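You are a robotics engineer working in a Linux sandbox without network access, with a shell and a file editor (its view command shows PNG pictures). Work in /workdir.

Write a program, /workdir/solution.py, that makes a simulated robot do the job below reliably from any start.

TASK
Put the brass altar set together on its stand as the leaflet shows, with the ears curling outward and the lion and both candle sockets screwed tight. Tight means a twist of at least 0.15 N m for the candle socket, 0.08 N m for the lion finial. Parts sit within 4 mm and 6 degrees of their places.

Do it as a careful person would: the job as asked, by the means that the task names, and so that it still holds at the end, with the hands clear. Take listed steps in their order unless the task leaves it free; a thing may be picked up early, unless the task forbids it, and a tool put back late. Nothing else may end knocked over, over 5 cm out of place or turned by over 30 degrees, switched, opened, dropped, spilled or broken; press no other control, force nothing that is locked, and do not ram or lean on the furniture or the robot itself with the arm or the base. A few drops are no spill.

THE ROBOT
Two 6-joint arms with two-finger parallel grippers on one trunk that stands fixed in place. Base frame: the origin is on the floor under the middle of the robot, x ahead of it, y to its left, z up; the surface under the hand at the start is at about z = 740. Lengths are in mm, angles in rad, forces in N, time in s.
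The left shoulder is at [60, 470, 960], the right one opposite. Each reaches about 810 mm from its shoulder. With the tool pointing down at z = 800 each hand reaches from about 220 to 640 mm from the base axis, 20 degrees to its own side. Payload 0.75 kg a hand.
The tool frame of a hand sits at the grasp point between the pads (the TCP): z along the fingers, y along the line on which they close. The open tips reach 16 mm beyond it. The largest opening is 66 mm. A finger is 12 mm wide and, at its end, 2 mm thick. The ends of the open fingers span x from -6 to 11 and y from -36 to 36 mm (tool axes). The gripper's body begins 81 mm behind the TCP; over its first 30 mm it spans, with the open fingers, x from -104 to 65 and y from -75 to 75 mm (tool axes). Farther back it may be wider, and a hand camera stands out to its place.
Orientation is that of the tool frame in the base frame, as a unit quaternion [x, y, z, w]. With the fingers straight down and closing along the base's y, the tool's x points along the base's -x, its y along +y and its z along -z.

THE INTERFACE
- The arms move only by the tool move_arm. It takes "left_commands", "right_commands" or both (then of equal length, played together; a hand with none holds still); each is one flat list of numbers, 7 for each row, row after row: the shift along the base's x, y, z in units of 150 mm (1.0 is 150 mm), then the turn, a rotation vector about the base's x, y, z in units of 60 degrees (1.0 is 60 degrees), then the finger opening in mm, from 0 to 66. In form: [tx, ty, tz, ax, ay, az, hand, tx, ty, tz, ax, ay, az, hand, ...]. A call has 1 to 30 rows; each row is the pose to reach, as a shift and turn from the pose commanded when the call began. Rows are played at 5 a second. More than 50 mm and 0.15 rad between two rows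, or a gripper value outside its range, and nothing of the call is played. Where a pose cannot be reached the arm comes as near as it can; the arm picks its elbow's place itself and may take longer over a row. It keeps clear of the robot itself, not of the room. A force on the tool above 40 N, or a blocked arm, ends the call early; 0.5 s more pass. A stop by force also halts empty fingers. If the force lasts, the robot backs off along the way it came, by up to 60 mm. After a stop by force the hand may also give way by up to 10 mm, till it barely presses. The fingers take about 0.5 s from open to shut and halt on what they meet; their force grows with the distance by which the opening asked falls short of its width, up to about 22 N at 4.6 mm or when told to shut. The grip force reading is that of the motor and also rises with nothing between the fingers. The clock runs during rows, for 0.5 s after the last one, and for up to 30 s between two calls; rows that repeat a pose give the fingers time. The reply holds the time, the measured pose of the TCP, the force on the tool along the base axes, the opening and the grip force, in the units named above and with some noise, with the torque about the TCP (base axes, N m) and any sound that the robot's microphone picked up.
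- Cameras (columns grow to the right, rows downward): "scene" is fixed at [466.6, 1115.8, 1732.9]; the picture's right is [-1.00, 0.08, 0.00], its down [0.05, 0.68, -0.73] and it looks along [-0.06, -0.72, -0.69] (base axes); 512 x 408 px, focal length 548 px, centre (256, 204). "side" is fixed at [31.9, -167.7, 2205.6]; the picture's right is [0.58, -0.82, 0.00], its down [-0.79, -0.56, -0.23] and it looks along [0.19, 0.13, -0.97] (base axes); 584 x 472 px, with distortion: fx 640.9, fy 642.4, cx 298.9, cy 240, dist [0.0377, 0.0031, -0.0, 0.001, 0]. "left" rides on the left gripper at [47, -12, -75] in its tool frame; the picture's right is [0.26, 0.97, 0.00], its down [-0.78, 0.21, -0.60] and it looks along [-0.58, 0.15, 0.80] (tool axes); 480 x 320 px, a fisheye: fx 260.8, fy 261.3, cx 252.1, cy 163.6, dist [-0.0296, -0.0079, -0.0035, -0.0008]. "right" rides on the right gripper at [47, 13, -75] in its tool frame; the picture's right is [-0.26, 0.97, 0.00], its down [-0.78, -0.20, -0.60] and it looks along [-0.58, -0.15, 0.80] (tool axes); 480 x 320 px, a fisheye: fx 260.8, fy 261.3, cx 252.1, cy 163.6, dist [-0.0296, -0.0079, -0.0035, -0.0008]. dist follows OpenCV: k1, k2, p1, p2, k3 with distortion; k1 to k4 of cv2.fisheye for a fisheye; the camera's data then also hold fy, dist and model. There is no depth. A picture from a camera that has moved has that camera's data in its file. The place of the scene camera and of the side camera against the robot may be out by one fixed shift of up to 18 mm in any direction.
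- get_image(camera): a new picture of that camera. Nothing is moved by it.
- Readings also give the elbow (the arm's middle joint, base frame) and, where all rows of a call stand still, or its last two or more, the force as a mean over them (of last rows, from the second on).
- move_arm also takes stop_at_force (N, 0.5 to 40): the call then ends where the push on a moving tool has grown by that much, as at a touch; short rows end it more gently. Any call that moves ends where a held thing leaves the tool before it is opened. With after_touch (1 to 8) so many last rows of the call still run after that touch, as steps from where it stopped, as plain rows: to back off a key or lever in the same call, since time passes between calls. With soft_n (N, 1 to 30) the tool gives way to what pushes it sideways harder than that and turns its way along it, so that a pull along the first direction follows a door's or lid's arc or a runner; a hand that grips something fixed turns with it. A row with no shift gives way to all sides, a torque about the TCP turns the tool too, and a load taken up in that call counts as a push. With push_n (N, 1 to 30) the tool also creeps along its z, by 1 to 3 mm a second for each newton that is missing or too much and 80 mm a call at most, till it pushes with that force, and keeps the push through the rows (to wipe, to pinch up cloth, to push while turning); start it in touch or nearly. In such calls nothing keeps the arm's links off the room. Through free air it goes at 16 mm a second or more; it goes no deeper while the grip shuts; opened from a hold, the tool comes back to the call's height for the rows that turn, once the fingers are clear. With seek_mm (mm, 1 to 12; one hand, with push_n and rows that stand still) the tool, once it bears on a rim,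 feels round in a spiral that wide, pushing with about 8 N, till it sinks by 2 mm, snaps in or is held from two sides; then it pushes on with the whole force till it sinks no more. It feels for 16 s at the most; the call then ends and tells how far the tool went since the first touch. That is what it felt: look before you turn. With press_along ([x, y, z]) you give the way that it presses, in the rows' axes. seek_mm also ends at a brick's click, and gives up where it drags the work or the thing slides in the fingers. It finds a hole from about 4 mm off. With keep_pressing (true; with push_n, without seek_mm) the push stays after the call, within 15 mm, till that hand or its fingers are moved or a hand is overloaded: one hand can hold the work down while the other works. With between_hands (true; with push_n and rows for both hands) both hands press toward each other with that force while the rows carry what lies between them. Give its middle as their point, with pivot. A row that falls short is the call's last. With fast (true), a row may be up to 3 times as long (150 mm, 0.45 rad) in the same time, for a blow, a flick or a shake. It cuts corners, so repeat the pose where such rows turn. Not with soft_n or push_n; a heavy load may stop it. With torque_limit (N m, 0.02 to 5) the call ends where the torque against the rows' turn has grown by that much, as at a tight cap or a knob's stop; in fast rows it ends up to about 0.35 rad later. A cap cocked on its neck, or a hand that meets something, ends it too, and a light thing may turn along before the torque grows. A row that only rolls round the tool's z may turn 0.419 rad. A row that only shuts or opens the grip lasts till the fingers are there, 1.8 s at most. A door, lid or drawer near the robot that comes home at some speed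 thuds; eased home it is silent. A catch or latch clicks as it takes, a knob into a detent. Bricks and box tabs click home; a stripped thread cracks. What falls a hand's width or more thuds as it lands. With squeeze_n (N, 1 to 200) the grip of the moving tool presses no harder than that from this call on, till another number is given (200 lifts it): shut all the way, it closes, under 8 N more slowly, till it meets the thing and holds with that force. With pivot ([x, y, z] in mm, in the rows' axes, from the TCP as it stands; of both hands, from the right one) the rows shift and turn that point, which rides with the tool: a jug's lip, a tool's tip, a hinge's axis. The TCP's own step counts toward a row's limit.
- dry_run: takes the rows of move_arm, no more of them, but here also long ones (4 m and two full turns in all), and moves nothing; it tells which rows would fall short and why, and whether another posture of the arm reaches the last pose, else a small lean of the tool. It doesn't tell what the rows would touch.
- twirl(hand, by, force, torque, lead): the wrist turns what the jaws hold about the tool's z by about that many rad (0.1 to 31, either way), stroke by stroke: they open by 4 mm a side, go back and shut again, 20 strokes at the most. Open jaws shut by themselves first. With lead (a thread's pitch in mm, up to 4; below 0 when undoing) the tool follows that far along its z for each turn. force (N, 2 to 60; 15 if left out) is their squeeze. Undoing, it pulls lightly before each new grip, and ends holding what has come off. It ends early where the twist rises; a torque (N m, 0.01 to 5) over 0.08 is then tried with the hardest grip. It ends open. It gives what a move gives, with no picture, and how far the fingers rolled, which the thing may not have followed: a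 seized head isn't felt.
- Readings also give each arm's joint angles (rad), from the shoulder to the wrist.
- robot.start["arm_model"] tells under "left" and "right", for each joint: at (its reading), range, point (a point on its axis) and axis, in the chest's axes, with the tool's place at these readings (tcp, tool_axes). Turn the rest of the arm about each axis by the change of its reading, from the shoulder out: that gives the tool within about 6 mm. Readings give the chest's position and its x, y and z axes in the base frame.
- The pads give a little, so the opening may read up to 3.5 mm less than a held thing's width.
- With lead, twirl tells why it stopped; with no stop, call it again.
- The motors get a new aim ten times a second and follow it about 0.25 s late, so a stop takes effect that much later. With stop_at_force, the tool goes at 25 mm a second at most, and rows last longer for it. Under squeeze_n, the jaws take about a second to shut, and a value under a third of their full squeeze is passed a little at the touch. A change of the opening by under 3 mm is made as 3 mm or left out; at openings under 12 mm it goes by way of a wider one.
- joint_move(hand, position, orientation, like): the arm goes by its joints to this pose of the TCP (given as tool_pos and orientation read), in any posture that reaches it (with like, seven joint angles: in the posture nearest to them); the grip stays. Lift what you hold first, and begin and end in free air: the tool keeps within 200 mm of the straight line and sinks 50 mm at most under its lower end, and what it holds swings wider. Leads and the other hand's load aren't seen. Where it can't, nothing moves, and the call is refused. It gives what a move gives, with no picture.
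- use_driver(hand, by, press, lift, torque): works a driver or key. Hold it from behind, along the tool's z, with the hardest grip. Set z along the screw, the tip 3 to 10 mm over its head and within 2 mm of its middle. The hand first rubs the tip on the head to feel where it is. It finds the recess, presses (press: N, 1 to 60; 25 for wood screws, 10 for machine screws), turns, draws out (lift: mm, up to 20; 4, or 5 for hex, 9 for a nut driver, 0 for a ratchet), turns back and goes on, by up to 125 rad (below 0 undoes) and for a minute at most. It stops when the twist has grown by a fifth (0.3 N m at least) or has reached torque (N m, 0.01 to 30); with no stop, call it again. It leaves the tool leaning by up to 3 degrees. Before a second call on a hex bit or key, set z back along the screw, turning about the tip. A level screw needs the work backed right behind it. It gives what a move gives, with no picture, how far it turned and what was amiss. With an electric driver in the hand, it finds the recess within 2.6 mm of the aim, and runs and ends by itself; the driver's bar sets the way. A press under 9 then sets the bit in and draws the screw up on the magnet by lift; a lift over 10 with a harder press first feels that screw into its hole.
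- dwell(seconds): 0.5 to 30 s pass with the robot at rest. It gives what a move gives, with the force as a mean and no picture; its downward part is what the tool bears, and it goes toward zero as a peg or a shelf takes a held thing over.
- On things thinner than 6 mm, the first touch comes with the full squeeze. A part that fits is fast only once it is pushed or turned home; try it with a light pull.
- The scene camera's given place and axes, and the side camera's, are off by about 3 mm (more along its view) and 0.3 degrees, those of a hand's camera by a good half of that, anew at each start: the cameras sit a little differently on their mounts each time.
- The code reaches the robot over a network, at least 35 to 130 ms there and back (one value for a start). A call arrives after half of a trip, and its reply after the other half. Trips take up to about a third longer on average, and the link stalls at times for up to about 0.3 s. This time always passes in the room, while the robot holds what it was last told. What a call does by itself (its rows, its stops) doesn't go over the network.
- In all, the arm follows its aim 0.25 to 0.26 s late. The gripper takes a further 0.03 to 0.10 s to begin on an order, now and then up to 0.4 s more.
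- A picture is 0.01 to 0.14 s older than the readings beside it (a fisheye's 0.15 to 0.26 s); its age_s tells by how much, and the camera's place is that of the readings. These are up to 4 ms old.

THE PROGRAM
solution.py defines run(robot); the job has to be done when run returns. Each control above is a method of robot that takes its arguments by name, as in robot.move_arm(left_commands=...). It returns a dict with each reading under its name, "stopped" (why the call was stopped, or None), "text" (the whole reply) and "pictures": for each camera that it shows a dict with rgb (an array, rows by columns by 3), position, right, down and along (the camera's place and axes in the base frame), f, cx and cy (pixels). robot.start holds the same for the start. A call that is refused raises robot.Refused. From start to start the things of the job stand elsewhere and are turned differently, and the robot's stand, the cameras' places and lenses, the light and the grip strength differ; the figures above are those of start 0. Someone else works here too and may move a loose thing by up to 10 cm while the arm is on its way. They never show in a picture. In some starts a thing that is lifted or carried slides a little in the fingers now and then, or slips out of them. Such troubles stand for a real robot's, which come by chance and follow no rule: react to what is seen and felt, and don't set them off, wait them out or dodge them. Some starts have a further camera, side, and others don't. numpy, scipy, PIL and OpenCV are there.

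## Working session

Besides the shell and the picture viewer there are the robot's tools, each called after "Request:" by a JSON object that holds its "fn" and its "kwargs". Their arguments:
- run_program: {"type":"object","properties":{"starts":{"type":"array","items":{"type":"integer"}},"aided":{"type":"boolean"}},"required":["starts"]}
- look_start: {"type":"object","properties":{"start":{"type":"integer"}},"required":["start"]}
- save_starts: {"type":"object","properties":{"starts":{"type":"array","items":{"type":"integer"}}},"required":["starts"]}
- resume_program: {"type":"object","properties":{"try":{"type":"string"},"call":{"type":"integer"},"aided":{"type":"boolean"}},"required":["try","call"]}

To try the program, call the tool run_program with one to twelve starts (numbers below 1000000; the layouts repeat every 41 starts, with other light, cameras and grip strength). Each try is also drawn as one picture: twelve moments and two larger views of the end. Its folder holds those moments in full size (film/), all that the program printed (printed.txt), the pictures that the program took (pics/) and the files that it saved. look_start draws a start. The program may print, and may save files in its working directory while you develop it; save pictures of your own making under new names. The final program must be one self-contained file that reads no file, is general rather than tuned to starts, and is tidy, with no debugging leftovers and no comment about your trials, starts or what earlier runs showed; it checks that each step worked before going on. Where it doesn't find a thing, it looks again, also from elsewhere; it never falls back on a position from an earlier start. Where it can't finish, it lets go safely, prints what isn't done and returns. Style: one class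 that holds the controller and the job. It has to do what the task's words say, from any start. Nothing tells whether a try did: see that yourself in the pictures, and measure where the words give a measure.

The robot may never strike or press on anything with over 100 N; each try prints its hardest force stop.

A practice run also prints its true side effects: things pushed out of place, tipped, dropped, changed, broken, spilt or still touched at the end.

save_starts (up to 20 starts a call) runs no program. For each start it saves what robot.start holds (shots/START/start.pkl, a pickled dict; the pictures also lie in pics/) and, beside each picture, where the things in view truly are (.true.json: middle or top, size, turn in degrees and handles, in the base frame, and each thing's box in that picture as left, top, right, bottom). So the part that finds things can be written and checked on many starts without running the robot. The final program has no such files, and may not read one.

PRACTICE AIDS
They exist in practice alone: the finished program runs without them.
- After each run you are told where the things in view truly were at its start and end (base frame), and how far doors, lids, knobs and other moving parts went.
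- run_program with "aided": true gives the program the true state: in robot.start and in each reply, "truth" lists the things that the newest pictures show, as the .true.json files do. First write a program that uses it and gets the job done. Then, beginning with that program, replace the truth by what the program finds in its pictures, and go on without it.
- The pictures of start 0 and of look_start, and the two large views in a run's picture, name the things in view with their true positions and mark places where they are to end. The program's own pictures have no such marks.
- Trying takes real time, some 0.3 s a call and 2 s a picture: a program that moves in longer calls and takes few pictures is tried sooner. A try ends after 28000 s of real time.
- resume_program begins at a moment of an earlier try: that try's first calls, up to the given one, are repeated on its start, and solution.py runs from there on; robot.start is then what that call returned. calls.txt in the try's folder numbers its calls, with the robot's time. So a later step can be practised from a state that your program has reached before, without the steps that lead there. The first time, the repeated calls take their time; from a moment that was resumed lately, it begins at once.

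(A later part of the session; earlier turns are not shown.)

```bash
cd /workdir; cat src/f_plan.py
```

```text
    # ------------------------------------------------------------ planning

    def solids(self, without=()):
        """The solids of the things that stand about."""
        return self.ghosts + [entry for thing in self.things for entry in placed(thing.form.solids, thing.T)
                              if not (thing.lost or thing.holder or any(thing is other for other in without))]

    @contextlib.contextmanager
    def supposing(self, ghosts):
        """Plans as if these solids stood there already."""
        self.ghosts = list(ghosts)
        yield
        self.ghosts = []

    def fixed_solids(self, arm, parked=False):
        """The table, the robot's platform and the other arm, as it stands or at its rest."""
        other = self.other(arm)
        links = self.links(other, REST * MIRROR[other.hand] if parked else None)
        limbs = [(links[5] @ at(-20, 0, -105), np.array([88, 78, 122]), 30)]
        limbs += [(links[link] @ at(z=150), np.array([55, 55, 195]), 55) for link in (1, 2)]
        return [solid(2000, 2000, 0, TABLE_Z)] + ROBOT_SOLIDS + limbs

    def free_space(self, T, balls, solids):
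        """For each pose, how far balls that ride on it are from the solids and from things that aren't of the job."""
        cells = np.rint((carry(T, balls[:, :3]) - np.r_[GRID[0, 0], TABLE_Z + CELL]) / (2 * CELL)).astype(int)
        room = self.room[tuple(np.moveaxis(np.clip(cells, 0, np.array(self.room.shape) - 1), -1, 0))]
        return np.minimum(clearance(T, balls, solids), (room - balls[:, 3] - CELL).min(-1))

    def strain(self, arm, P, load=0.0, limit=LIFTING):
        """How awkward tool poses are for an arm's joints, and for its shoulder's motor under a load."""
        q = self.joints(arm, P)
        ends = (ramp(q - LOWER, *MARGINS[0]) + ramp(UPPER - q, *MARGINS[1])).sum(-1) + ramp(wrist_lead(q), 65, 100)
        if load > HEAVY:
            ends = ends + ramp(limit - weight_torques(q, load)[..., 1], 0, limit - LIFTING + 1.4)
        return 1.5 * ends + 2 * ramp(q[..., 4], 7 * DEG, 28 * DEG) + 0.15 * q[..., 3] ** 2 + 0.03 * q[..., 5] ** 2

    def crowding(self, arm, P, opening, thing, bases):
        """How closely the arm passes other things at these tool poses; the fingers may be near the thing's bases."""
        fixed, others = self.fixed_solids(arm, True), self.solids([thing, *bases])
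        below = [entry for base in bases for entry in placed(base.form.solids, base.T)]
        cost = 2 * ramp(self.free_space(P, GRIPPER_BALLS, fixed + others + below), 3, 25)
        rows = np.flatnonzero(np.isfinite(cost))
        P, fingers = P[rows], finger_balls(opening)
        links = self.links(arm, self.joints(arm, P))
        cost[rows] += (2 * ramp(self.free_space(P, fingers, others + fixed[1:]), 1.5, 14)
                       + 0.5 * ramp(clearance(P, fingers, below + fixed[:1]), 0, 5)
                       + sum(ramp(self.free_space(links[link], balls, fixed + others + below), 8, 35)
                             for link, balls in LINK_BALLS))
        return cost

    def grip_costs(self, arm, thing, places, holds, rise, bases=(), keep=24, limit=LIFTING):
        """The cost of each hold at each place, and of the way up from it, for each of the places' like turns."""
        P = places[:, None] @ np.array([hold.T for hold in holds])[:, None]
        stages = [(0, 0), (rise + 20, 0), (35, 35), (17, 17)] + [(h, 0) for h in np.arange(25, rise + 10, 30)]
        cost = self.strain(arm, P, thing.form.kg, limit)
        for stage in stages[1:3]:
            rows = np.isfinite(cost)
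            cost[rows] = np.maximum(cost[rows], self.strain(arm, raised(P[rows], *stage)))
        cost[cost > np.sort(cost, -1)[..., min(keep, cost.shape[-1]) - 1, None]] = np.inf
        widths, worst = np.array([hold.width for hold in holds])[:, None], np.zeros(cost.shape)
        for width, stage in itertools.product(np.unique(widths), stages):
            rows = np.isfinite(cost + worst) & (widths == width)
            if rows.any():
                worst[rows] = np.maximum(worst[rows], self.crowding(arm, raised(P[rows], *stage), opening_for(width),
                                                                    thing, bases))
        return cost + worst

    def goal(self, seat):
        if seat.base is None:
            return seat.T
        return (seat.base.thing.T if seat.base.thing else self.goal(seat.base)) @ seat.T

    def turns_at(self, seat, thing):
        """The ways in which a thing may be turned in a seat. The lion may face either ear."""
        count = 2 if thing.kind == "lion" and seat.base else thing.form.turns
        return at(yaw=np.arange(count) * 2 * np.pi / count)

    def bases_of(self, seat):
        """The things under a seat."""
        bases = [] if seat.base is None else [seat.base.thing] + self.bases_of(seat.base)
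        return bases + [s.thing for s in self.seats if seat.base is s.base and s.done and s.T[2, 3] < seat.T[2, 3]]

    def pick_costs(self, arm, thing, holds):
        """What each hold costs at a thing's like turns, and those turns. Weight beside a grip twists the pads."""
        places = thing.T @ at(yaw=np.arange(thing.form.turns) * 2 * np.pi / thing.form.turns)
        bases, rise = (self.bases_of(thing.seat), thing.seat.rise) if thing.seat else ([], 15)
        bases = bases + [self.rack] * (not self.rack.lost and thing.kind in RACKED)
        levers = length((np.array([hold.point for hold in holds]) - thing.form.mesh.V.mean(0)) @ thing.T[:2, :3].T)
        costs = self.grip_costs(arm, thing, places[None], holds, rise, bases)[0]
        return costs + (thing.form.kg * levers[:, None] / 8) ** 2, places

    def seat_costs(self, arm, thing, seat, holds):
        """What each hold costs at each turn in a seat. A grip that is made may use the room that a thread leaves."""
        places = raised(self.goal(seat), 0.6 * seat.rest * (thing.holder is arm)) @ self.turns_at(seat, thing)
        return self.grip_costs(arm, thing, places[None], holds, seat.rise, self.bases_of(seat), limit=LOWERING)[0]

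    def sway(self, arm, thing, seat, holds, starts):
        """The cost of tilting a heavy thing, which would swing in the pads, on the way from its start to a seat."""
        tools = np.array([hold.T for hold in holds])[:, None]
        first = self.joints(arm, starts[..., None, :, :] @ tools)
        last = self.joints(arm, self.goal(seat) @ self.turns_at(seat, thing) @ tools)
        tilt = lean_of(self.tool(arm, (first + last) / 2) @ inverse(tools))
        return (thing.form.kg > HEAVY) * (tilt / (28 * DEG)) ** 2

    @staticmethod
    def grip_on(thing):
        """The hold in which a thing truly is."""
        return Rec(T=inverse(thing.T), width=thing.holder.hold.width)

    def spare_places(self, thing, count):
        """Poses at which a thing could be set down on the table: steadily or, if it can't roll, as it lies."""
        form = thing.form
        rests = [rest for k, rest in enumerate(form.rests)
                 if k < form.steady or form.turns == 1 and not thing.holder and rest[2, :3] @ thing.T[2, :3] > 0.9]
        cells = GRID[::2, ::2][self.bare > form.mesh.radius + 15]
        cells = cells[(cells[:, 0] > 240) & (length(cells - (400, 0)) < 520)]
        cells = cells[self.rng.permutation(len(cells))[:12 * count]]
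        apart = clearance(at(*cells.T, TABLE_Z + 10), np.zeros((1, 4)), self.solids([thing]), 150.0)
        cells = cells[apart > form.footing + 22][:count]
        yaws = self.rng.uniform(0, 2 * np.pi, len(cells))
        return at(*cells.T, TABLE_Z, yaws) @ self.rng.choice(rests, len(cells))

    def relay_costs(self, thing, holds):
        """Places on the table, and what each hold costs each arm there."""
        places = self.spare_places(thing, 60 if thing.form.turns > 2 else 240)
        turned = places[:, None] @ at(yaw=np.arange(thing.form.turns) * 2 * np.pi / thing.form.turns)
        costs = [self.grip_costs(arm, thing, turned, holds, 15, keep=2).min(2) for arm in self.arms]
        return places, np.stack(costs, 1)

    def swap_costs(self, thing, holds):
        """Poses in the air, and for each pair of a left and a right hold the best pose to change hands and its cost."""
        count = 1500
        poses = pose(self.rng.uniform((280, -200, 860), (560, 250, 1060), (count, 3)),
                     Rotation.from_quat(self.rng.normal(size=(count, 4))).as_rotvec())
        tools, solids = np.array([hold.T for hold in holds]), self.solids([thing])
        costs, hand = [], np.r_[GRIPPER_BALLS[::2], finger_balls(30)[::4]]
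        for arm in self.arms:
            P = poses @ tools[:, None]
            cost = self.strain(arm, P)
            cost[cost > 1.5] = np.inf
            rows = np.isfinite(cost)
            space = self.free_space(P[rows], hand, solids + self.fixed_solids(arm)[:-3])
            cost[rows] += self.strain(arm, raised(P[rows], 0, 45)) + ramp(space, 35, 40)
            costs.append(cost + 0.004 * (poses[:, 2, 3] - 860))
        balls = [np.r_[GRIPPER_BALLS + [0, 0, 0, 10], finger_balls(opening_for(hold.width)), finger_balls(hold.width)]
                 for hold in holds]
        spots = [carry(hold.T, b[:, :3]) for hold, b in zip(holds, balls)]
        total, best = np.full((2, len(holds), len(holds)), np.inf)
        for h, k in itertools.product(range(len(holds)), repeat=2):
            both = costs[0][h] + costs[1][k]
            if tools[h, :3, 2] @ tools[k, :3, 2] < 0.2 and both.min() < 3:
                apart = (cdist(spots[h], spots[k]) - balls[h][:, 3:] - balls[k][:, 3]).min()
                total[h, k], best[h, k] = both.min() + ramp(apart, 3, 10), both.argmin()
        return poses[np.where(np.isfinite(total), best, 0).astype(int)], total

    def pinches(self, arm, thing):
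        """The best of many level pinches across the middle of a small lying thing, which may turn in them. They may
        be a little off the middle where the arm gets no farther."""
        points = carry(thing.T, thing.form.mesh.V)
        middle, low, high = (points.min(0) + points.max(0)) / 2, (-4, -9, 0, 0, 0), (4, 9, 4, 360 * DEG, 50 * DEG)
        ahead, side, up, yaw, pitch = self.rng.uniform(low, high, (120000, 5)).T
        P = at(*middle, yaw) @ pose(np.c_[ahead, side, up], pitch[:, None] * [0, -1, 0]) @ DOWN @ at(-2.5, 0, -12)
        own = 1.5 + np.minimum(ahead - 2, 0) ** 2 / 6 + side ** 2 / 60 + up ** 2 / 10
        cost = self.strain(arm, P)
        rows = np.flatnonzero(np.isfinite(cost))[:5000]
        P, own, cost = P[rows], own[rows], cost[rows]
        own += ramp(clearance(P, finger_balls(66), placed(thing.form.solids, thing.T)), 0, 6)
        cost += own + self.crowding(arm, P, 66, thing, [])
        least, back = 0.55 * np.ptp(thing.form.mesh.V, axis=0).min(), inverse(thing.T)
        return [Rec(T=back @ P[k], point=carry(back, middle), width=52, least=least, cost=own[k])
                for k in np.argsort(cost)[:min(12, np.isfinite(cost).sum())]]

    def pinch_leg(self, arm, thing, places, onward):
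        """The best way to pinch a lying thing and lay it down with the same side up, where it can be taken well."""
        holds, alike = self.pinches(arm, thing), places[:, 2, :3] @ thing.T[2, :3] > 0.9
        if not (holds and alike.any()):
            return Rec(cost=np.inf)
        costs = self.grip_costs(arm, thing, np.r_[thing.T[None], places[alike]][:, None], holds, 15)[..., 0]
        costs = costs[0] + costs[1:] + onward[alike, None] + [hold.cost + self.shun(thing, arm, hold) for hold in holds]
        p, h = np.unravel_index(np.argmin(costs), costs.shape)
        return Rec(cost=costs[p, h], arm=arm, hold=holds[h], seat=spot_at(places[alike][p]))

    def slide_leg(self, thing, ends, ghosts):
        """The best way to drag a thing straight along the table, to where it can be lifted."""
        form, count = thing.form, 400
        moves = at(*self.rng.uniform(-260, 260, (2, count)), 0, self.rng.normal(0, 15, count) * DEG)
        places = about(pose(thing.T[:3, 3]), moves) @ thing.T
        ways = np.array([between(thing.T, place, np.linspace(0, 1, 16)) for place in places])
        cells = np.rint((ways[:, -1, :2, 3] - GRID[0, 0]) / (2 * CELL)).astype(int)
        space = self.free_space(ways[:, 1:], form.balls, self.solids([thing]) + ROBOT_SOLIDS).min(1)
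        keep = (space > 5) & (self.bare[tuple(np.clip(cells, 0, np.array(self.bare.shape) - 1).T)] > 45)
        ways, turns = ways[keep], at(yaw=np.arange(form.turns) * 2 * np.pi / form.turns)
        holds, legs = form.drags, [Rec(cost=np.inf)]
        if not len(ways):
            return legs[0]
        with self.supposing(ghosts):
            onward = np.min([self.grip_costs(arm, thing, ways[:, -1, None] @ turns, form.holds, 15).min(2) + end
                             for arm, end in zip(self.arms, ends)], (0, 2))
        onward += (RELAY_COST + ramp(space[keep], 5, 20) + 0.005 * length(moves[keep, :3, 3])
                   + 2 * abs(yaw_of(moves[keep])))
        for arm, turn in itertools.product(self.arms, turns):
            costs = self.grip_costs(arm, thing, ways[:, ::5] @ turn, holds, -10, limit=DRAGGING).max(2)
            costs += onward[:, None] + [hold.cost + self.shun(thing, arm, hold) for hold in holds]
            for p, h in np.argwhere(costs <= costs.min(initial=1e3))[:1]:
                legs.append(Rec(cost=costs[p, h], arm=arm, hold=holds[h], slide=(turn, ways[p, -1])))
        return min(legs, key=lambda leg: leg.cost)

    def shun(self, thing, arm, hold):
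        """The cost of a grip for the times that it has failed."""
        return 0.7 * sum(entry[0] is thing and entry[1] is arm and abs(entry[2].T - hold.T)[:3, :3].max() < 0.1
                         and length(entry[2].T[:3, 3] - hold.T[:3, 3]) < 3 for entry in self.shunned)

    def plan(self, thing, seat, relay=True, ghosts=()):
        """The cheapest way for a thing to its seat: straight, or with changes of grip on the table or in the air.
        Gives the cost and the first leg: its arm and hold, and the seat, or the pose and hold to change hands in.
        Without a seat, the thing is to go to a place on the table where it can be taken in spite of the ghosts."""
        holds = list(thing.form.holds)
        own = np.array([hold.cost for hold in holds])
        if thing.holder:
            holds.append(self.grip_on(thing))
            own, picks = np.r_[own, np.inf], np.full((2, len(holds)), np.inf)
            picks[HANDS.index(thing.holder.hand), -1], starts = 0, [self.where(thing)] * 2
        else:
            options = [self.pick_costs(arm, thing, holds) for arm in self.arms]
            picks = np.array([costs.min(1) + own for costs, _ in options])
            starts = [places[costs.argmin(1)] for costs, places in options]
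        picks += [[self.shun(thing, arm, hold) for hold in holds] for arm in self.arms]
        ends, direct = np.full((2,) + picks.shape, np.inf)
        for a, arm in enumerate(self.arms if seat else ()):
            costs = self.seat_costs(arm, thing, seat, holds)
            ends[a], direct[a] = costs.min(1), picks[a] + (costs + self.sway(arm, thing, seat, holds, starts[a])).min(1)
        a, h = np.unravel_index(np.argmin(direct), direct.shape)
        legs = [Rec(cost=direct[a, h] + 2.2 * (thing.holder.misses if thing.holder else 0), arm=self.arms[a],
                    hold=holds[h], seat=seat)]
        if relay and legs[0].cost > RELAY_COST + 1.5:
            with self.supposing(ghosts):
                places, there = self.relay_costs(thing, holds)
            poses, swaps = self.swap_costs(thing, holds)
            swaps = np.array([swaps, swaps.T]) + (RELAY_COST if seat and thing.form.kg < HEAVY else np.inf)
            way = RELAY_COST + 0.002 * length(places[:, :3, 3] - self.where(thing)[:3, 3])
            onward = ends if seat else np.zeros(ends.shape)
            for _ in range(3):
                rest = way + (there + own + onward).min((1, 2))
                by_table = there + rest[:, None, None]
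                by_air = swaps + (own + onward[::-1])[:, None]
                onward = np.minimum(onward, np.minimum(by_table.min(0, initial=np.inf), by_air.min(2)))
            if len(places):
                p, a, h = np.unravel_index(np.argmin(by_table + picks), by_table.shape)
                legs.append(Rec(cost=by_table[p, a, h] + picks[a, h], arm=self.arms[a], hold=holds[h],
                                seat=spot_at(places[p])))
            a, h, k = np.unravel_index(np.argmin(by_air + picks[..., None]), by_air.shape)
            legs.append(Rec(cost=by_air[a, h, k] + picks[a, h], arm=self.arms[a], hold=holds[h],
                            swap=(poses[(h, k)[::1 - 2 * a]], holds[k])))
            awkward = not (thing.holder or thing.seat) and picks.min() > 2
            if awkward and thing.form.kg > HEAVY:
                legs.append(self.slide_leg(thing, own + onward, ghosts))
            elif awkward and lean_of(thing.T) > 1:
                legs += [self.pinch_leg(arm, thing, places, rest) for arm in self.arms]
        return min(legs, key=lambda leg: leg.cost)

    def best_stroke(self, seat):
        """The arm, the hold and the falling yaws, 5 degrees apart, of the best stroke for screwing a part."""
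        thing, holds, options = seat.thing, seat.thing.form.thread.holds, []
        yaws = -np.arange(144) * 5 * DEG
        places = pose(thing.T[:3, 3]) @ at(yaw=yaws)
        for arm in self.arms:
            costs = self.grip_costs(arm, thing, places[None, :72], holds, -10, self.bases_of(seat), 72)
            for hold, cost in zip(holds, np.tile(costs[0], 2)):
                smooth = np.r_[False, abs(np.diff(self.joints(arm, places @ hold.T), axis=0)).max(1) < 16 * DEG]
                for limit in (1.5, 2.5, 4.0):
                    first = 0
                    for k in range(144):
                        if cost[k] > limit or not smooth[k]:
                            first = k + 1
                        elif k - first >= 8:
                            effort = 30 / (k - first) + 0.35 * limit + 2 * hold.cost
                            options.append((effort, arm, hold, yaws[first:k + 1]))
        if not options:
            raise RuntimeError(f"no hand can turn the {thing.kind}")
        return min(options, key=lambda option: option[0])[1:]

    def level_ways(self, arm, q):
        """Stops on some ways to these joint angles along which the tool only turns about the upright."""
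        start, end = self.tool(arm), self.tool(arm, q)
        yaw, shares, ways = yaw_of(end @ inverse(start)), np.linspace(0, 1, 10), []
        for turn, a, b in itertools.product((yaw, yaw - 2 * np.pi * np.sign(yaw)), *[(0, 25, 50, 90, 140)] * 2):
            spots = np.linspace(start[:3, 3] + a * UP, end[:3, 3] + b * UP, len(shares))
            ways.append(self.joints(arm, pose(spots) @ at(yaw=turn * shares) @ pose(-start[:3, 3]) @ start))
        return ways

    def route(self, arm, q, opening):
        """The shortest of some ways to these joint angles that keeps clear of everything, and its room to spare.
        An empty hand keeps high; a load stays low, and a heavy one, which would swing in the pads, upright."""
        heavy = arm.held and arm.held.form.kg > HEAVY
        balls = np.r_[GRIPPER_BALLS, finger_balls(arm.gap if arm.held else max(opening, arm.gap))]
        if arm.held:
            balls = np.r_[balls, np.c_[carry(arm.held.T, arm.held.form.balls[:, :3]), arm.held.form.balls[:, 3]]]
        solids, lift = self.solids() + self.fixed_solids(arm), np.array([0, -1, 0.15, 0, 0.85, 0]) * DEG
        ways = [[arm.q + a * lift, q + b * lift] for a, b in itertools.product((0, 3, 6, 10, 15, 22, 30), repeat=2)]
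        ways += [[end + self.rng.uniform(0, 35) * lift + self.rng.normal(0, size, 6) * [4, 6, 12, 10, 15, 15] * DEG
                  for end in (arm.q, q)] for size in np.linspace(0.3, 2, 120)]
        ways += self.level_ways(arm, q) if heavy else []
        ways = [np.array([arm.q, *np.clip(way, *ROOMY), q]) for way in ways]
        best = (-np.inf, None)
        for stops in sorted(ways, key=lambda way: length(np.diff(way, axis=0) * [3, 3, 2, 1, 1, 0.5]).sum()):
            count = np.ceil(length(np.diff(stops, axis=0) * [3, 3, 2, 1, 1, 0.6]) / (6 * DEG)).astype(int) + 1
            way = np.concatenate([np.linspace(*ends, n) for *ends, n in zip(stops, stops[1:], count)])
            links = self.links(arm, way)
            space = np.min([self.free_space(links[link], b, solids) for link, b in LINK_BALLS + [(5, balls)]]
                           + [wrist_lead(way) - 45], 0)
            height = (carry(links[5], balls[:, :3])[..., 2] - balls[:, 3]).min(1) - TABLE_Z
            first, last = (length(links[5][:, :3, 3] - links[5][end, :3, 3]) for end in (0, -1))
            spare = space + 3 - np.minimum(np.minimum(space[0] + 0.15 * first, space[-1] + 0.15 * last), 28)
            if heavy:
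                lean = np.arccos(np.clip((links[5] @ arm.held.T)[:, 2, 2], -1, 1))
                spare = np.minimum(spare, 0.5 * (16 - (lean - max(lean[0], lean[-1])) / DEG))
            elif not arm.held:
                wanted = np.minimum(np.minimum(height[0] + 0.6 * first, height[-1] + 0.6 * last), 190)
                spare = np.minimum(spare, 0.05 * (height - wanted + 30))
            best = max(best, (spare.min() + 3 * min(space.min() - min(space[0], space[-1], 3), 0), stops[1:]),
                       key=lambda entry: entry[0])
            if best[0] >= 0:
                break
        return best

    def travel(self, arm, q, opening=None):
        opening = arm.opening if opening is None else opening
        spare, stops = self.route(arm, q, opening)
        if spare < -3: self.say("travel spare", round(spare, 1))  # dev
        if spare < -20:
            raise RuntimeError(f"the {arm.hand} arm has no free way")
        if self.swing(arm, stops, 24.0 if arm.held else 36.0, opening=opening):
            raise RuntimeError(f"the {arm.hand} arm was stopped on its way")

    def other(self, arm):
        return self.arms[arm is self.arms[0]]

    def park(self, arm):
        if not arm.held and abs(arm.q - REST * MIRROR[arm.hand]).max() > 6 * DEG:
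            self.travel(arm, REST * MIRROR[arm.hand])

    def viewpoint(self, arm, points, shunned=(), steep=0.0, nearest=140.0):
        """Joint angles, with a free way there, at which an arm's camera shows some points well: from across the
        shunned lines of sight, and with a sight that falls by about so much. None if there are none."""
        count, middle = 8000, np.mean(points, 0)
        sight = unit(self.rng.normal(size=(count, 3)))
        sight[:, 2] = -abs(sight[:, 2])
        far = self.rng.uniform(nearest, nearest + 300, count)
        right = unit(cross(sight, self.rng.normal(size=(count, 3))))
        eye = pose(middle - far[:, None] * sight)
        eye[:, :3, :3] = np.stack([right, cross(sight, right), sight], -1)
        P = eye @ pose(turn=(-14 * DEG, 0, 0)) @ inverse(arm.mount)
        q = self.joints(arm, P)
        cost = 0.5 * self.strain(arm, P) + far / 80 + 4 * (sight[:, 2] + steep) ** 2
        cost[((q < ROOMY[0]) | (q > ROOMY[1])).any(1)] = np.inf
        cost += sum(3 * (sight @ line) ** 2 for line in shunned)
        order = np.argsort(cost)[:500]
        order = order[np.isfinite(cost[order])]
        P, eye, cost = P[order], eye[order, :3, 3], cost[order]
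        solids, q = self.solids() + self.fixed_solids(arm), self.joints(arm, P)
        links, other = self.links(arm, q), self.other(arm)
        for link, balls in LINK_BALLS + [(5, np.r_[GRIPPER_BALLS, finger_balls(66)])]:
            cost += ramp(self.free_space(links[link], balls, solids), 25, 40)
        balls = np.r_[GRIPPER_BALLS, finger_balls(other.gap)]
        spots = carry(self.tool(other), balls[:, :3])
        for point in points:
            rays = unit(eye - point)
            reach = np.clip((spots - point) @ rays.T, 0, 500)
            miss = length((spots - point)[:, None] - reach[..., None] * rays) - balls[:, 3:]
            marks = pose(point + rays[:, None] * np.arange(16, 220, 6)[:, None])
            hidden = (miss.min(0) < 1) | (clearance(marks, np.zeros((1, 4)), self.solids(), 5.0).min(1) < 0)
            cost += 6.0 * hidden / len(points)
        return next((q[k] for k in np.argsort(cost)[:6] if np.isfinite(cost[k]) and self.route(arm, q[k], 66)[0] > -8),
                    None)
```

```bash
cd /workdir; cat src/g_work.py | head -330
```

```text
    # ------------------------------------------------------------ looking

    def survey(self):
        """Pictures of the whole table from both hands. Each further survey takes them from a little elsewhere."""
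        cams, aside = [], self.rng.uniform(-4, 4, 6) * DEG * self.surveyed
        self.surveyed = True
        for arm, other in (self.arms, self.arms[::-1]):
            self.swing(other, [REST * MIRROR[other.hand]], opening=66)
            for q in SURVEY * MIRROR[arm.hand]:
                self.swing(arm, [q + aside], opening=66)
                cams.append(self.picture(arm))
        return cams

    def study(self, cams):
        if not self.find_stand(cams):
            raise RuntimeError("the stand isn't to be seen")
        self.search(cams)
        self.reabsorb(cams)
        self.search(cams)
        self.search(cams, split=True)
        self.map_room([self.pose_camera(cam) for cam in cams])

    def follow(self, cams, thing, reach):
        """Fits a thing to the last of these pictures. Where they bear it out clearly better after a shift within a
        reach, it is taken to have shifted. Notes how well they bear it out."""
        before, frame, start = self.belief(), PADS if thing.holder else pose(thing.T[:3, 3]), thing.T
        self.loosen([thing], 0.02 * SLIDE * bool(thing.holder) if reach is None else 0.07 * reach, frame)
        self.absorb(cams[-1], [thing])
        stay = thing.proof = self.borne_out(cams, thing)
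        if reach is None or stay > (0.9 if thing.holder else 0.55):
            return
        best = self.belief()
        self.believe(before)
        carrier, shape = self.tool(thing.holder) if thing.holder else np.eye(4), thing.form.mesh
        views = [self.pose_camera(cam, thing) for cam in cams]
        poses = [best_pose(views, shape, carrier @ start, carrier @ frame, reach, self.rng, 5)[0]]
        poses += [raised(carrier @ start, share * reach[5]) for share in (-1.4, -0.9, -0.45, 0.5, 1.1) if reach[5] > 2]
        if thing.holder:
            poses += [carrier @ about(frame, pose(turn=(0, side * reach[1], 0))) @ start for side in (-0.5, 0.5)]
        for T in poses:
            self.believe(before)
            self.put(thing, inverse(carrier) @ T, np.minimum(0.2 * reach, spread(3, 1.5)), thing.holder, frame)
            for cam in cams:
                self.absorb(cam, [thing])
            proof = self.borne_out(cams, thing)
            if proof > max(stay + 0.1 + 0.13 / len(cams), thing.proof, 0.25 * (reach is not FAR_SLIDE)):
                thing.proof, best = proof, self.belief()
        self.believe(best)
        if thing.proof > stay: self.say("shifted", thing.kind, round(stay, 2), round(thing.proof, 2), twist_of(inverse(frame) @ thing.T @ inverse(start) @ frame) / spread(1, 1))  # dev

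    def look(self, arm, thing=None, reach=None, also=()):
        """Takes a picture and learns from it; a thing may be sought in it within a reach. A loose thing that several
        pictures in a row don't show has been moved."""
        cam = self.picture(arm)
        self.absorb(cam, [other for other in self.things if other is not thing])
        if thing:
            self.follow([*also, cam], thing, reach)
        for other in self.things:
            if not (other is thing or other.lost or other.holder or other.seat or other.fit is None):
                other.missed = (other.missed + 1) * (other.fit < 0.15 and self.borne_out([cam], other) < 0.1)
                if other.missed > 2:
                    self.lose(other)
                    if other is self.stand:
                        raise RuntimeError("the stand has been moved")
        return cam

    def lose(self, thing):
        """Notes that a thing isn't where it was. The rack and what stands in it are lost together."""
        self.say("lost", thing.kind, thing.T[:3, 3])  # dev
        rack = self.rack
        racked = [rack] + [other for other in self.things[2:] if not (other.lost or other.holder or rack.lost)
                           and (abs(carry(inverse(rack.T), other.T[:3, 3])) < (100, 20, 12)).all()]
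        for other in racked if any(thing is other for other in racked) else [thing]:
            other.lost = True
        self.unseat(thing)

    def seek(self, thing):
        """Looks for a lost thing round the place where it was last, then all over the table, and then closely at
        whatever shows its colour."""
        cams, free = [], [arm for arm in self.arms if not arm.held]

        def seen_near(x, y):
            spot, lines = np.array([x, y, TABLE_Z + 20]), []
            for arm in sorted(free, key=lambda arm: length(SHOULDER[arm.hand][:3, 3] - spot)):
                self.park(self.other(arm))
                for steep in (1.0, 0.75, 0.75):
                    q = self.viewpoint(arm, [spot], lines[-2:], steep, 260.0)
                    if q is not None:
                        self.travel(arm, q, 66)
                        cams.append(self.look(arm))
                        lines.append(unit((spot - cams[-1].T[:3, 3]) * [1, 1, 0]))
                if self.found(cams, thing):
                    return True
            return False

        if thing.T[0, 3] and seen_near(*thing.T[:2, 3]):
            return
        for arm in free[::-1]:
            self.park(self.other(arm))
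            for q in SURVEY * MIRROR[arm.hand]:
                if self.route(arm, q, 66)[0] > -8:
                    self.travel(arm, q, 66)
                    cams.append(self.look(arm))
            if self.found(cams, thing):
                return
        blobs = self.blobs([self.pose_camera(cam) for cam in cams], (thing.form.stuff,), 7, False)
        if not any(seen_near(*blob.middle) for blob in sorted(blobs, key=lambda blob: -len(blob.cells))[:4]):
            raise RuntimeError(f"the {thing.kind} isn't to be seen")

    def found(self, cams, thing):
        for split in (False, True):
            if cams and thing.lost:
                self.search(cams, split)
        if not thing.lost: self.say("found", thing.kind, thing.T[:3, 3], "lean", round(lean_of(thing.T) / DEG))  # dev
        return not thing.lost

    # ------------------------------------------------------------ taking and placing

    def move(self, arm, *goals, **options):
        """A straight move that has to get there."""
        stopped = self.line(arm, *goals, **options)
        if stopped or length(self.tool(arm)[:3, 3] - goals[-1][:3, 3]) > 9:
            raise RuntimeError(f"the {arm.hand} hand was stopped short")

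    def settle(self, arm, target, within, tries=3):
        """Brings the tool to a pose, as closely as its readings tell."""
        for _ in range(tries):
            miss = twist_of(inverse(target) @ self.tool(arm))
            if length(miss[3:]) < within and length(miss[:3]) < 1.2 * within * DEG:
                break
            self.move(arm, target, speed=12.0)

    def leave(self, arm):
        """Takes a hand out of the narrow place that it is in."""
        steps, arm.way_out = arm.way_out, []
        goals = list(itertools.accumulate(steps, lambda T, step: raised(T, *step), initial=self.tool(arm)))[1:]
        if goals:
            self.line(arm, *goals, speed=10.0)

    def reach_for(self, arm, thing, grasp, width, up):
        """Brings the open fingers round a thing, to the tool pose grasp in its frame, and looks at it on the way."""
        reach = spread((0, 0, 15 * (thing.form.turns < 3)), (12, 12, 0))
        reach = SLIDE if thing.holder else 0.3 * reach if thing.seat else reach
        known, back = self.where(thing), 35 if up else 45
        self.travel(arm, self.joints(arm, raised(known @ grasp, up, back)), opening_for(width))
        self.look(arm, thing, reach)
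        self.say("near", thing.kind, round(thing.proof, 2), thing.fit and round(thing.fit, 2), "moved", twist_of(inverse(known) @ self.where(thing)) / spread(1, 1))  # dev
        self.check_place(thing, 0.35)
        self.settle(arm, raised(self.where(thing) @ grasp, up, back), 2.5)
        arm.way_out = [(up, back)]
        self.move(arm, self.where(thing) @ grasp, speed=10.0)
        self.look(arm, thing, 0.4 * reach)
        self.say("at", round(thing.proof, 2), thing.fit and round(thing.fit, 2), "off", twist_of(inverse(self.where(thing) @ grasp) @ self.tool(arm)) / spread(1, 1))  # dev
        self.check_place(thing, 0.1)
        self.settle(arm, self.where(thing) @ grasp, 1.0, 2)

    def check_place(self, thing, least):
        """Checks that the last picture has shown a thing at its place, by its edges and its colour."""
        if not thing.holder and thing.fit is not None and thing.proof + 0.5 * thing.fit < least:
            self.lose(thing)
            raise RuntimeError(f"the {thing.kind} is no longer where it was")

    def shut(self, arm, thing, hold):
        """Shuts the fingers on a thing, and checks by their gap that they have it."""
        before = self.tool(arm)  # dev
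        self.fingers(arm, 0)
        self.say("gap", arm.gap, "of", hold.width, "moved", twist_of(inverse(before) @ self.tool(arm))[3:])  # dev
        if not hold.least < arm.gap < hold.width + 6.5:
            raise RuntimeError(f"the fingers missed the {thing.kind}")

    def take_over(self, arm, thing, hold):
        """Notes that a thing now rides in the fingers, which have centred it."""
        T = inverse(self.tool(arm)) @ self.where(thing)
        T = at(y=-carry(T, hold.point)[1]) @ T
        self.put(thing, T, spread((1.0, 1.5, 2.0), (0.8, 0.3, 0.6)), arm, pose(carry(T, hold.point)))
        arm.held, arm.hold, arm.first_gap, arm.misses = thing, hold, arm.gap, 0

    def unseat(self, thing):
        if thing.seat:
            thing.seat.thing, thing.seat.done, thing.seat = None, False, None

    def left_behind(self, cam, thing, start):
        """Whether a picture shows a thing that was to be lifted rather at its start, with the fingers higher up on
        it."""
        before, holder, proof = self.belief(), thing.holder, thing.proof
        if clearance(self.where(thing), np.r_[holder.hold.point, 1][None], placed(thing.form.solids, start)) > 0:
            return False
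        self.set_down(thing, start, 3.0)
        self.follow([cam], thing, spread((2, 2, 0), (12, 12, 0)))
        if thing.proof > max(proof, 0.2) + 0.15:
            return True
        self.believe(before)
        thing.holder, thing.proof = holder, proof
        return False

    def pick(self, arm, thing, hold):
        costs, places = self.pick_costs(arm, thing, [hold])
        grasp = inverse(thing.T) @ places[costs.argmin()] @ hold.T
        self.park(self.other(arm))
        self.shunned.append((thing, arm, hold))
        self.reach_for(arm, thing, grasp, hold.width, 35)
        self.shut(arm, thing, hold)
        start, seat = thing.T, thing.seat
        self.take_over(arm, thing, hold)
        self.unseat(thing)
        arm.way_out = [((seat.rise if seat else 15) + 20, 0)]
        if seat and seat.snug:
            return self.release(arm, seat)
        self.leave(arm)
        cam = self.look(arm, thing, SLIDE)
        self.say("held", round(thing.proof, 2), "in hand", twist_of(grasp @ thing.T) / spread(1, 1), "gap", arm.gap)  # dev
        if thing.proof < 0.4 and self.left_behind(cam, thing, start):
            arm.held, arm.way_out = None, [(35, 35)]
            raise RuntimeError(f"the {thing.kind} slid through the fingers")
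        self.shunned.pop()

    def slide(self, arm, thing, hold, turn, place):
        """Drags a thing to another place on the table, with most of its weight on the hand."""
        self.park(self.other(arm))
        self.shunned.append((thing, arm, hold))
        self.reach_for(arm, thing, turn @ hold.T, hold.width, 35)
        self.shut(arm, thing, hold)
        start, grasp = self.tool(arm), inverse(thing.T) @ self.tool(arm)
        arm.press = -6.0 * thing.form.kg
        self.line(arm, raised(start, 2), raised(place @ grasp, 2), speed=8.0, learn=False)
        self.say("slid", twist_of(inverse(place) @ self.tool(arm) @ inverse(grasp)) / spread(1, 1), "F", arm.force, "gap", arm.gap)  # dev
        arm.press, end = 0.0, self.tool(arm)
        self.line(arm, raised(end, start[2, 3] - end[2, 3] - 1), speed=5.0, learn=False)
        self.fingers(arm, opening_for(hold.width))
        T, known = self.tool(arm) @ inverse(grasp), thing.T
        self.set_down(thing, at(*T[:2, 3], known[2, 3], yaw_of(T @ inverse(known))) @ pose(-known[:3, 3]) @ known, 4.0)
        self.leave(arm)
        self.look(arm, thing, spread((0, 0, 20), (15, 15, 0)))
        self.say("dragged", round(thing.proof, 2), twist_of(inverse(place) @ thing.T) / spread(1, 1))  # dev
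        self.shunned.pop()

    def hand_over(self, arm, T, hold):
        """Holds a thing out at a pose, where the other hand takes it."""
        thing, taker = arm.held, self.other(arm)
        self.park(taker)
        self.travel(arm, self.joints(arm, T @ inverse(thing.T)))
        self.look(arm, thing, SLIDE)
        self.settle(arm, T @ inverse(thing.T), 3.0)
        self.reach_for(taker, thing, hold.T, hold.width, 0)
        self.shut(taker, thing, hold)
        taker.way_out, arm.way_out, arm.held = [], [(0, 45)], None
        self.take_over(taker, thing, hold)
        self.fingers(arm, opening_for(arm.hold.width))
        self.look(arm, thing, SLIDE)
        self.leave(arm)
        self.look(taker, thing, SLIDE)
        self.say("taken", round(thing.proof, 2), "in hand", twist_of(hold.T @ thing.T) / spread(1, 1), "gap", taker.gap)  # dev

    def check_load(self, arm):
        """Has the other hand see from the side how a thing sits in the fingers, where it may have slid far."""
        thing, viewer = arm.held, self.other(arm)
        own, T = self.look(arm, thing), self.where(thing)
        points = [T[:3, 3], carry(T, thing.form.mesh.middle)]
        q = self.viewpoint(viewer, points, [unit(points[1] - own.T[:3, 3])], 0.3, 200.0)
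        if q is not None:
            self.travel(viewer, q, 66)
            self.follow([own, self.look(viewer, thing, FAR_SLIDE, [own])], thing, SLIDE)
            self.say("load", round(thing.proof, 2), "moved", (self.where(thing) - T)[:3, 3])  # dev

    def offset(self, thing, seat):
        """Where a thing's foot is against its seat, along the base's axes."""
        return self.where(thing)[:3, 3] - self.goal(seat)[:3, 3]

    def over(self, seat, thing, height):
        """The tool pose that has the held thing at a height over its seat."""
        return raised(self.goal(seat) @ seat.turn @ inverse(thing.T), height)

    def align(self, arm, seat, lines):
        """Brings the held thing just over its seat's mouth, while the other hand watches from the side, across
        the lines of sight that have been used."""
        thing, viewer = arm.held, self.other(arm)
        self.look(arm, thing, SLIDE)
        self.settle(arm, self.over(seat, thing, seat.rise + 7), 1.5, 2)
        own = self.look(arm, thing)
        foot = self.where(thing)[:3, 3]
        points = [foot + 4 * UP, foot - 11 * UP, carry(self.where(thing), thing.form.mesh.middle)]
        lines += [] if lines else [unit(foot - own.T[:3, 3])]
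        q = self.viewpoint(viewer, points, lines[-2:], 0.3) if seat.base else None
        if q is not None:
            self.travel(viewer, q, 66)
            before, proof = self.offset(thing, seat), thing.proof  # dev
            cam = self.look(viewer, thing, SLIDE, [own])
            lines.append(unit(foot - cam.T[:3, 3]))
            self.say("view", round(proof, 2), round(thing.proof, 2), length(foot - cam.T[:3, 3]).round(), "cos", (lines[-1] @ lines[0]).round(2), "changed", self.offset(thing, seat) - before)  # dev
        for attempt in range(6):
            self.move(arm, *(self.over(seat, thing, seat.rise + gap) for gap in (10, 3)), speed=5.0, rest=3)
            self.look(arm if q is None or attempt % 2 else viewer, thing)
            self.say("hover", self.offset(thing, seat) - seat.rise * UP, "lean", (lean_of(self.where(thing)) / DEG).round(1))  # dev
            miss, tilt = length(self.offset(thing, seat)[:2]), lean_of(inverse(self.goal(seat)) @ self.where(thing))
            if miss < seat.play * (1 + 0.1 * attempt) and tilt < (1.3 + 0.2 * attempt) * DEG:
                break

    def lower(self, arm, seat, height, speed):
        """Aims the held thing at a height over its seat, and returns the height that it is seen at. A threaded one
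        that is seen beside its stud counts as not having entered."""
        thing = arm.held
        self.line(arm, self.over(seat, thing, height), speed=speed, learn=False)
        self.jog(seat)
        self.look(arm, thing, SLIDE)
        self.say("lowered", "off", self.offset(thing, seat), "lean", round(lean_of(self.where(thing)) / DEG, 1), "press", arm.press, "F", arm.force, "proof", round(thing.proof, 2))  # dev
        offset = self.offset(thing, seat)
        return seat.rise if seat.rest and length(offset[:2]) > 2.2 else offset[2]

    def place(self, arm, seat):
        """Sets the held thing into its seat, or down on the table."""
        thing, lines, depth = arm.held, [], seat.rise - seat.rest
        holds, arm.misses = [self.grip_on(thing)], arm.misses + 1
        costs = self.seat_costs(arm, thing, seat, holds) + self.sway(arm, thing, seat, holds, self.where(thing))
        seat.turn = self.turns_at(seat, thing)[costs[0].argmin()]
        self.park(self.other(arm))
        self.travel(arm, self.joints(arm, self.over(seat, thing, seat.rise + 20)))
        for _ in range(4):
            arm.way_out = [(max(25, seat.rise + 15), 0)]
            self.align(arm, seat, lines)
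            height = self.lower(arm, seat, seat.rise - min(9, depth + 3), 3.0)
            if not seat.base or height < seat.rise - min(3, depth / 2):
                self.park(self.other(arm))
                if depth < 7 or seat.snug or any(self.lower(arm, seat, -push, 8.0) < push / 2 + 3 for push in (3, 8)):
                    return self.release(arm, seat)
            self.line(arm, self.over(seat, thing, seat.rise + 8), speed=6.0, learn=False)
        arm.way_out = [(20, 0)]
        raise RuntimeError(f"the {thing.kind} doesn't go in")

    def press_home(self, arm, seat):
        """Presses the held thing straight down into a snug seat, harder whenever it sticks."""
```

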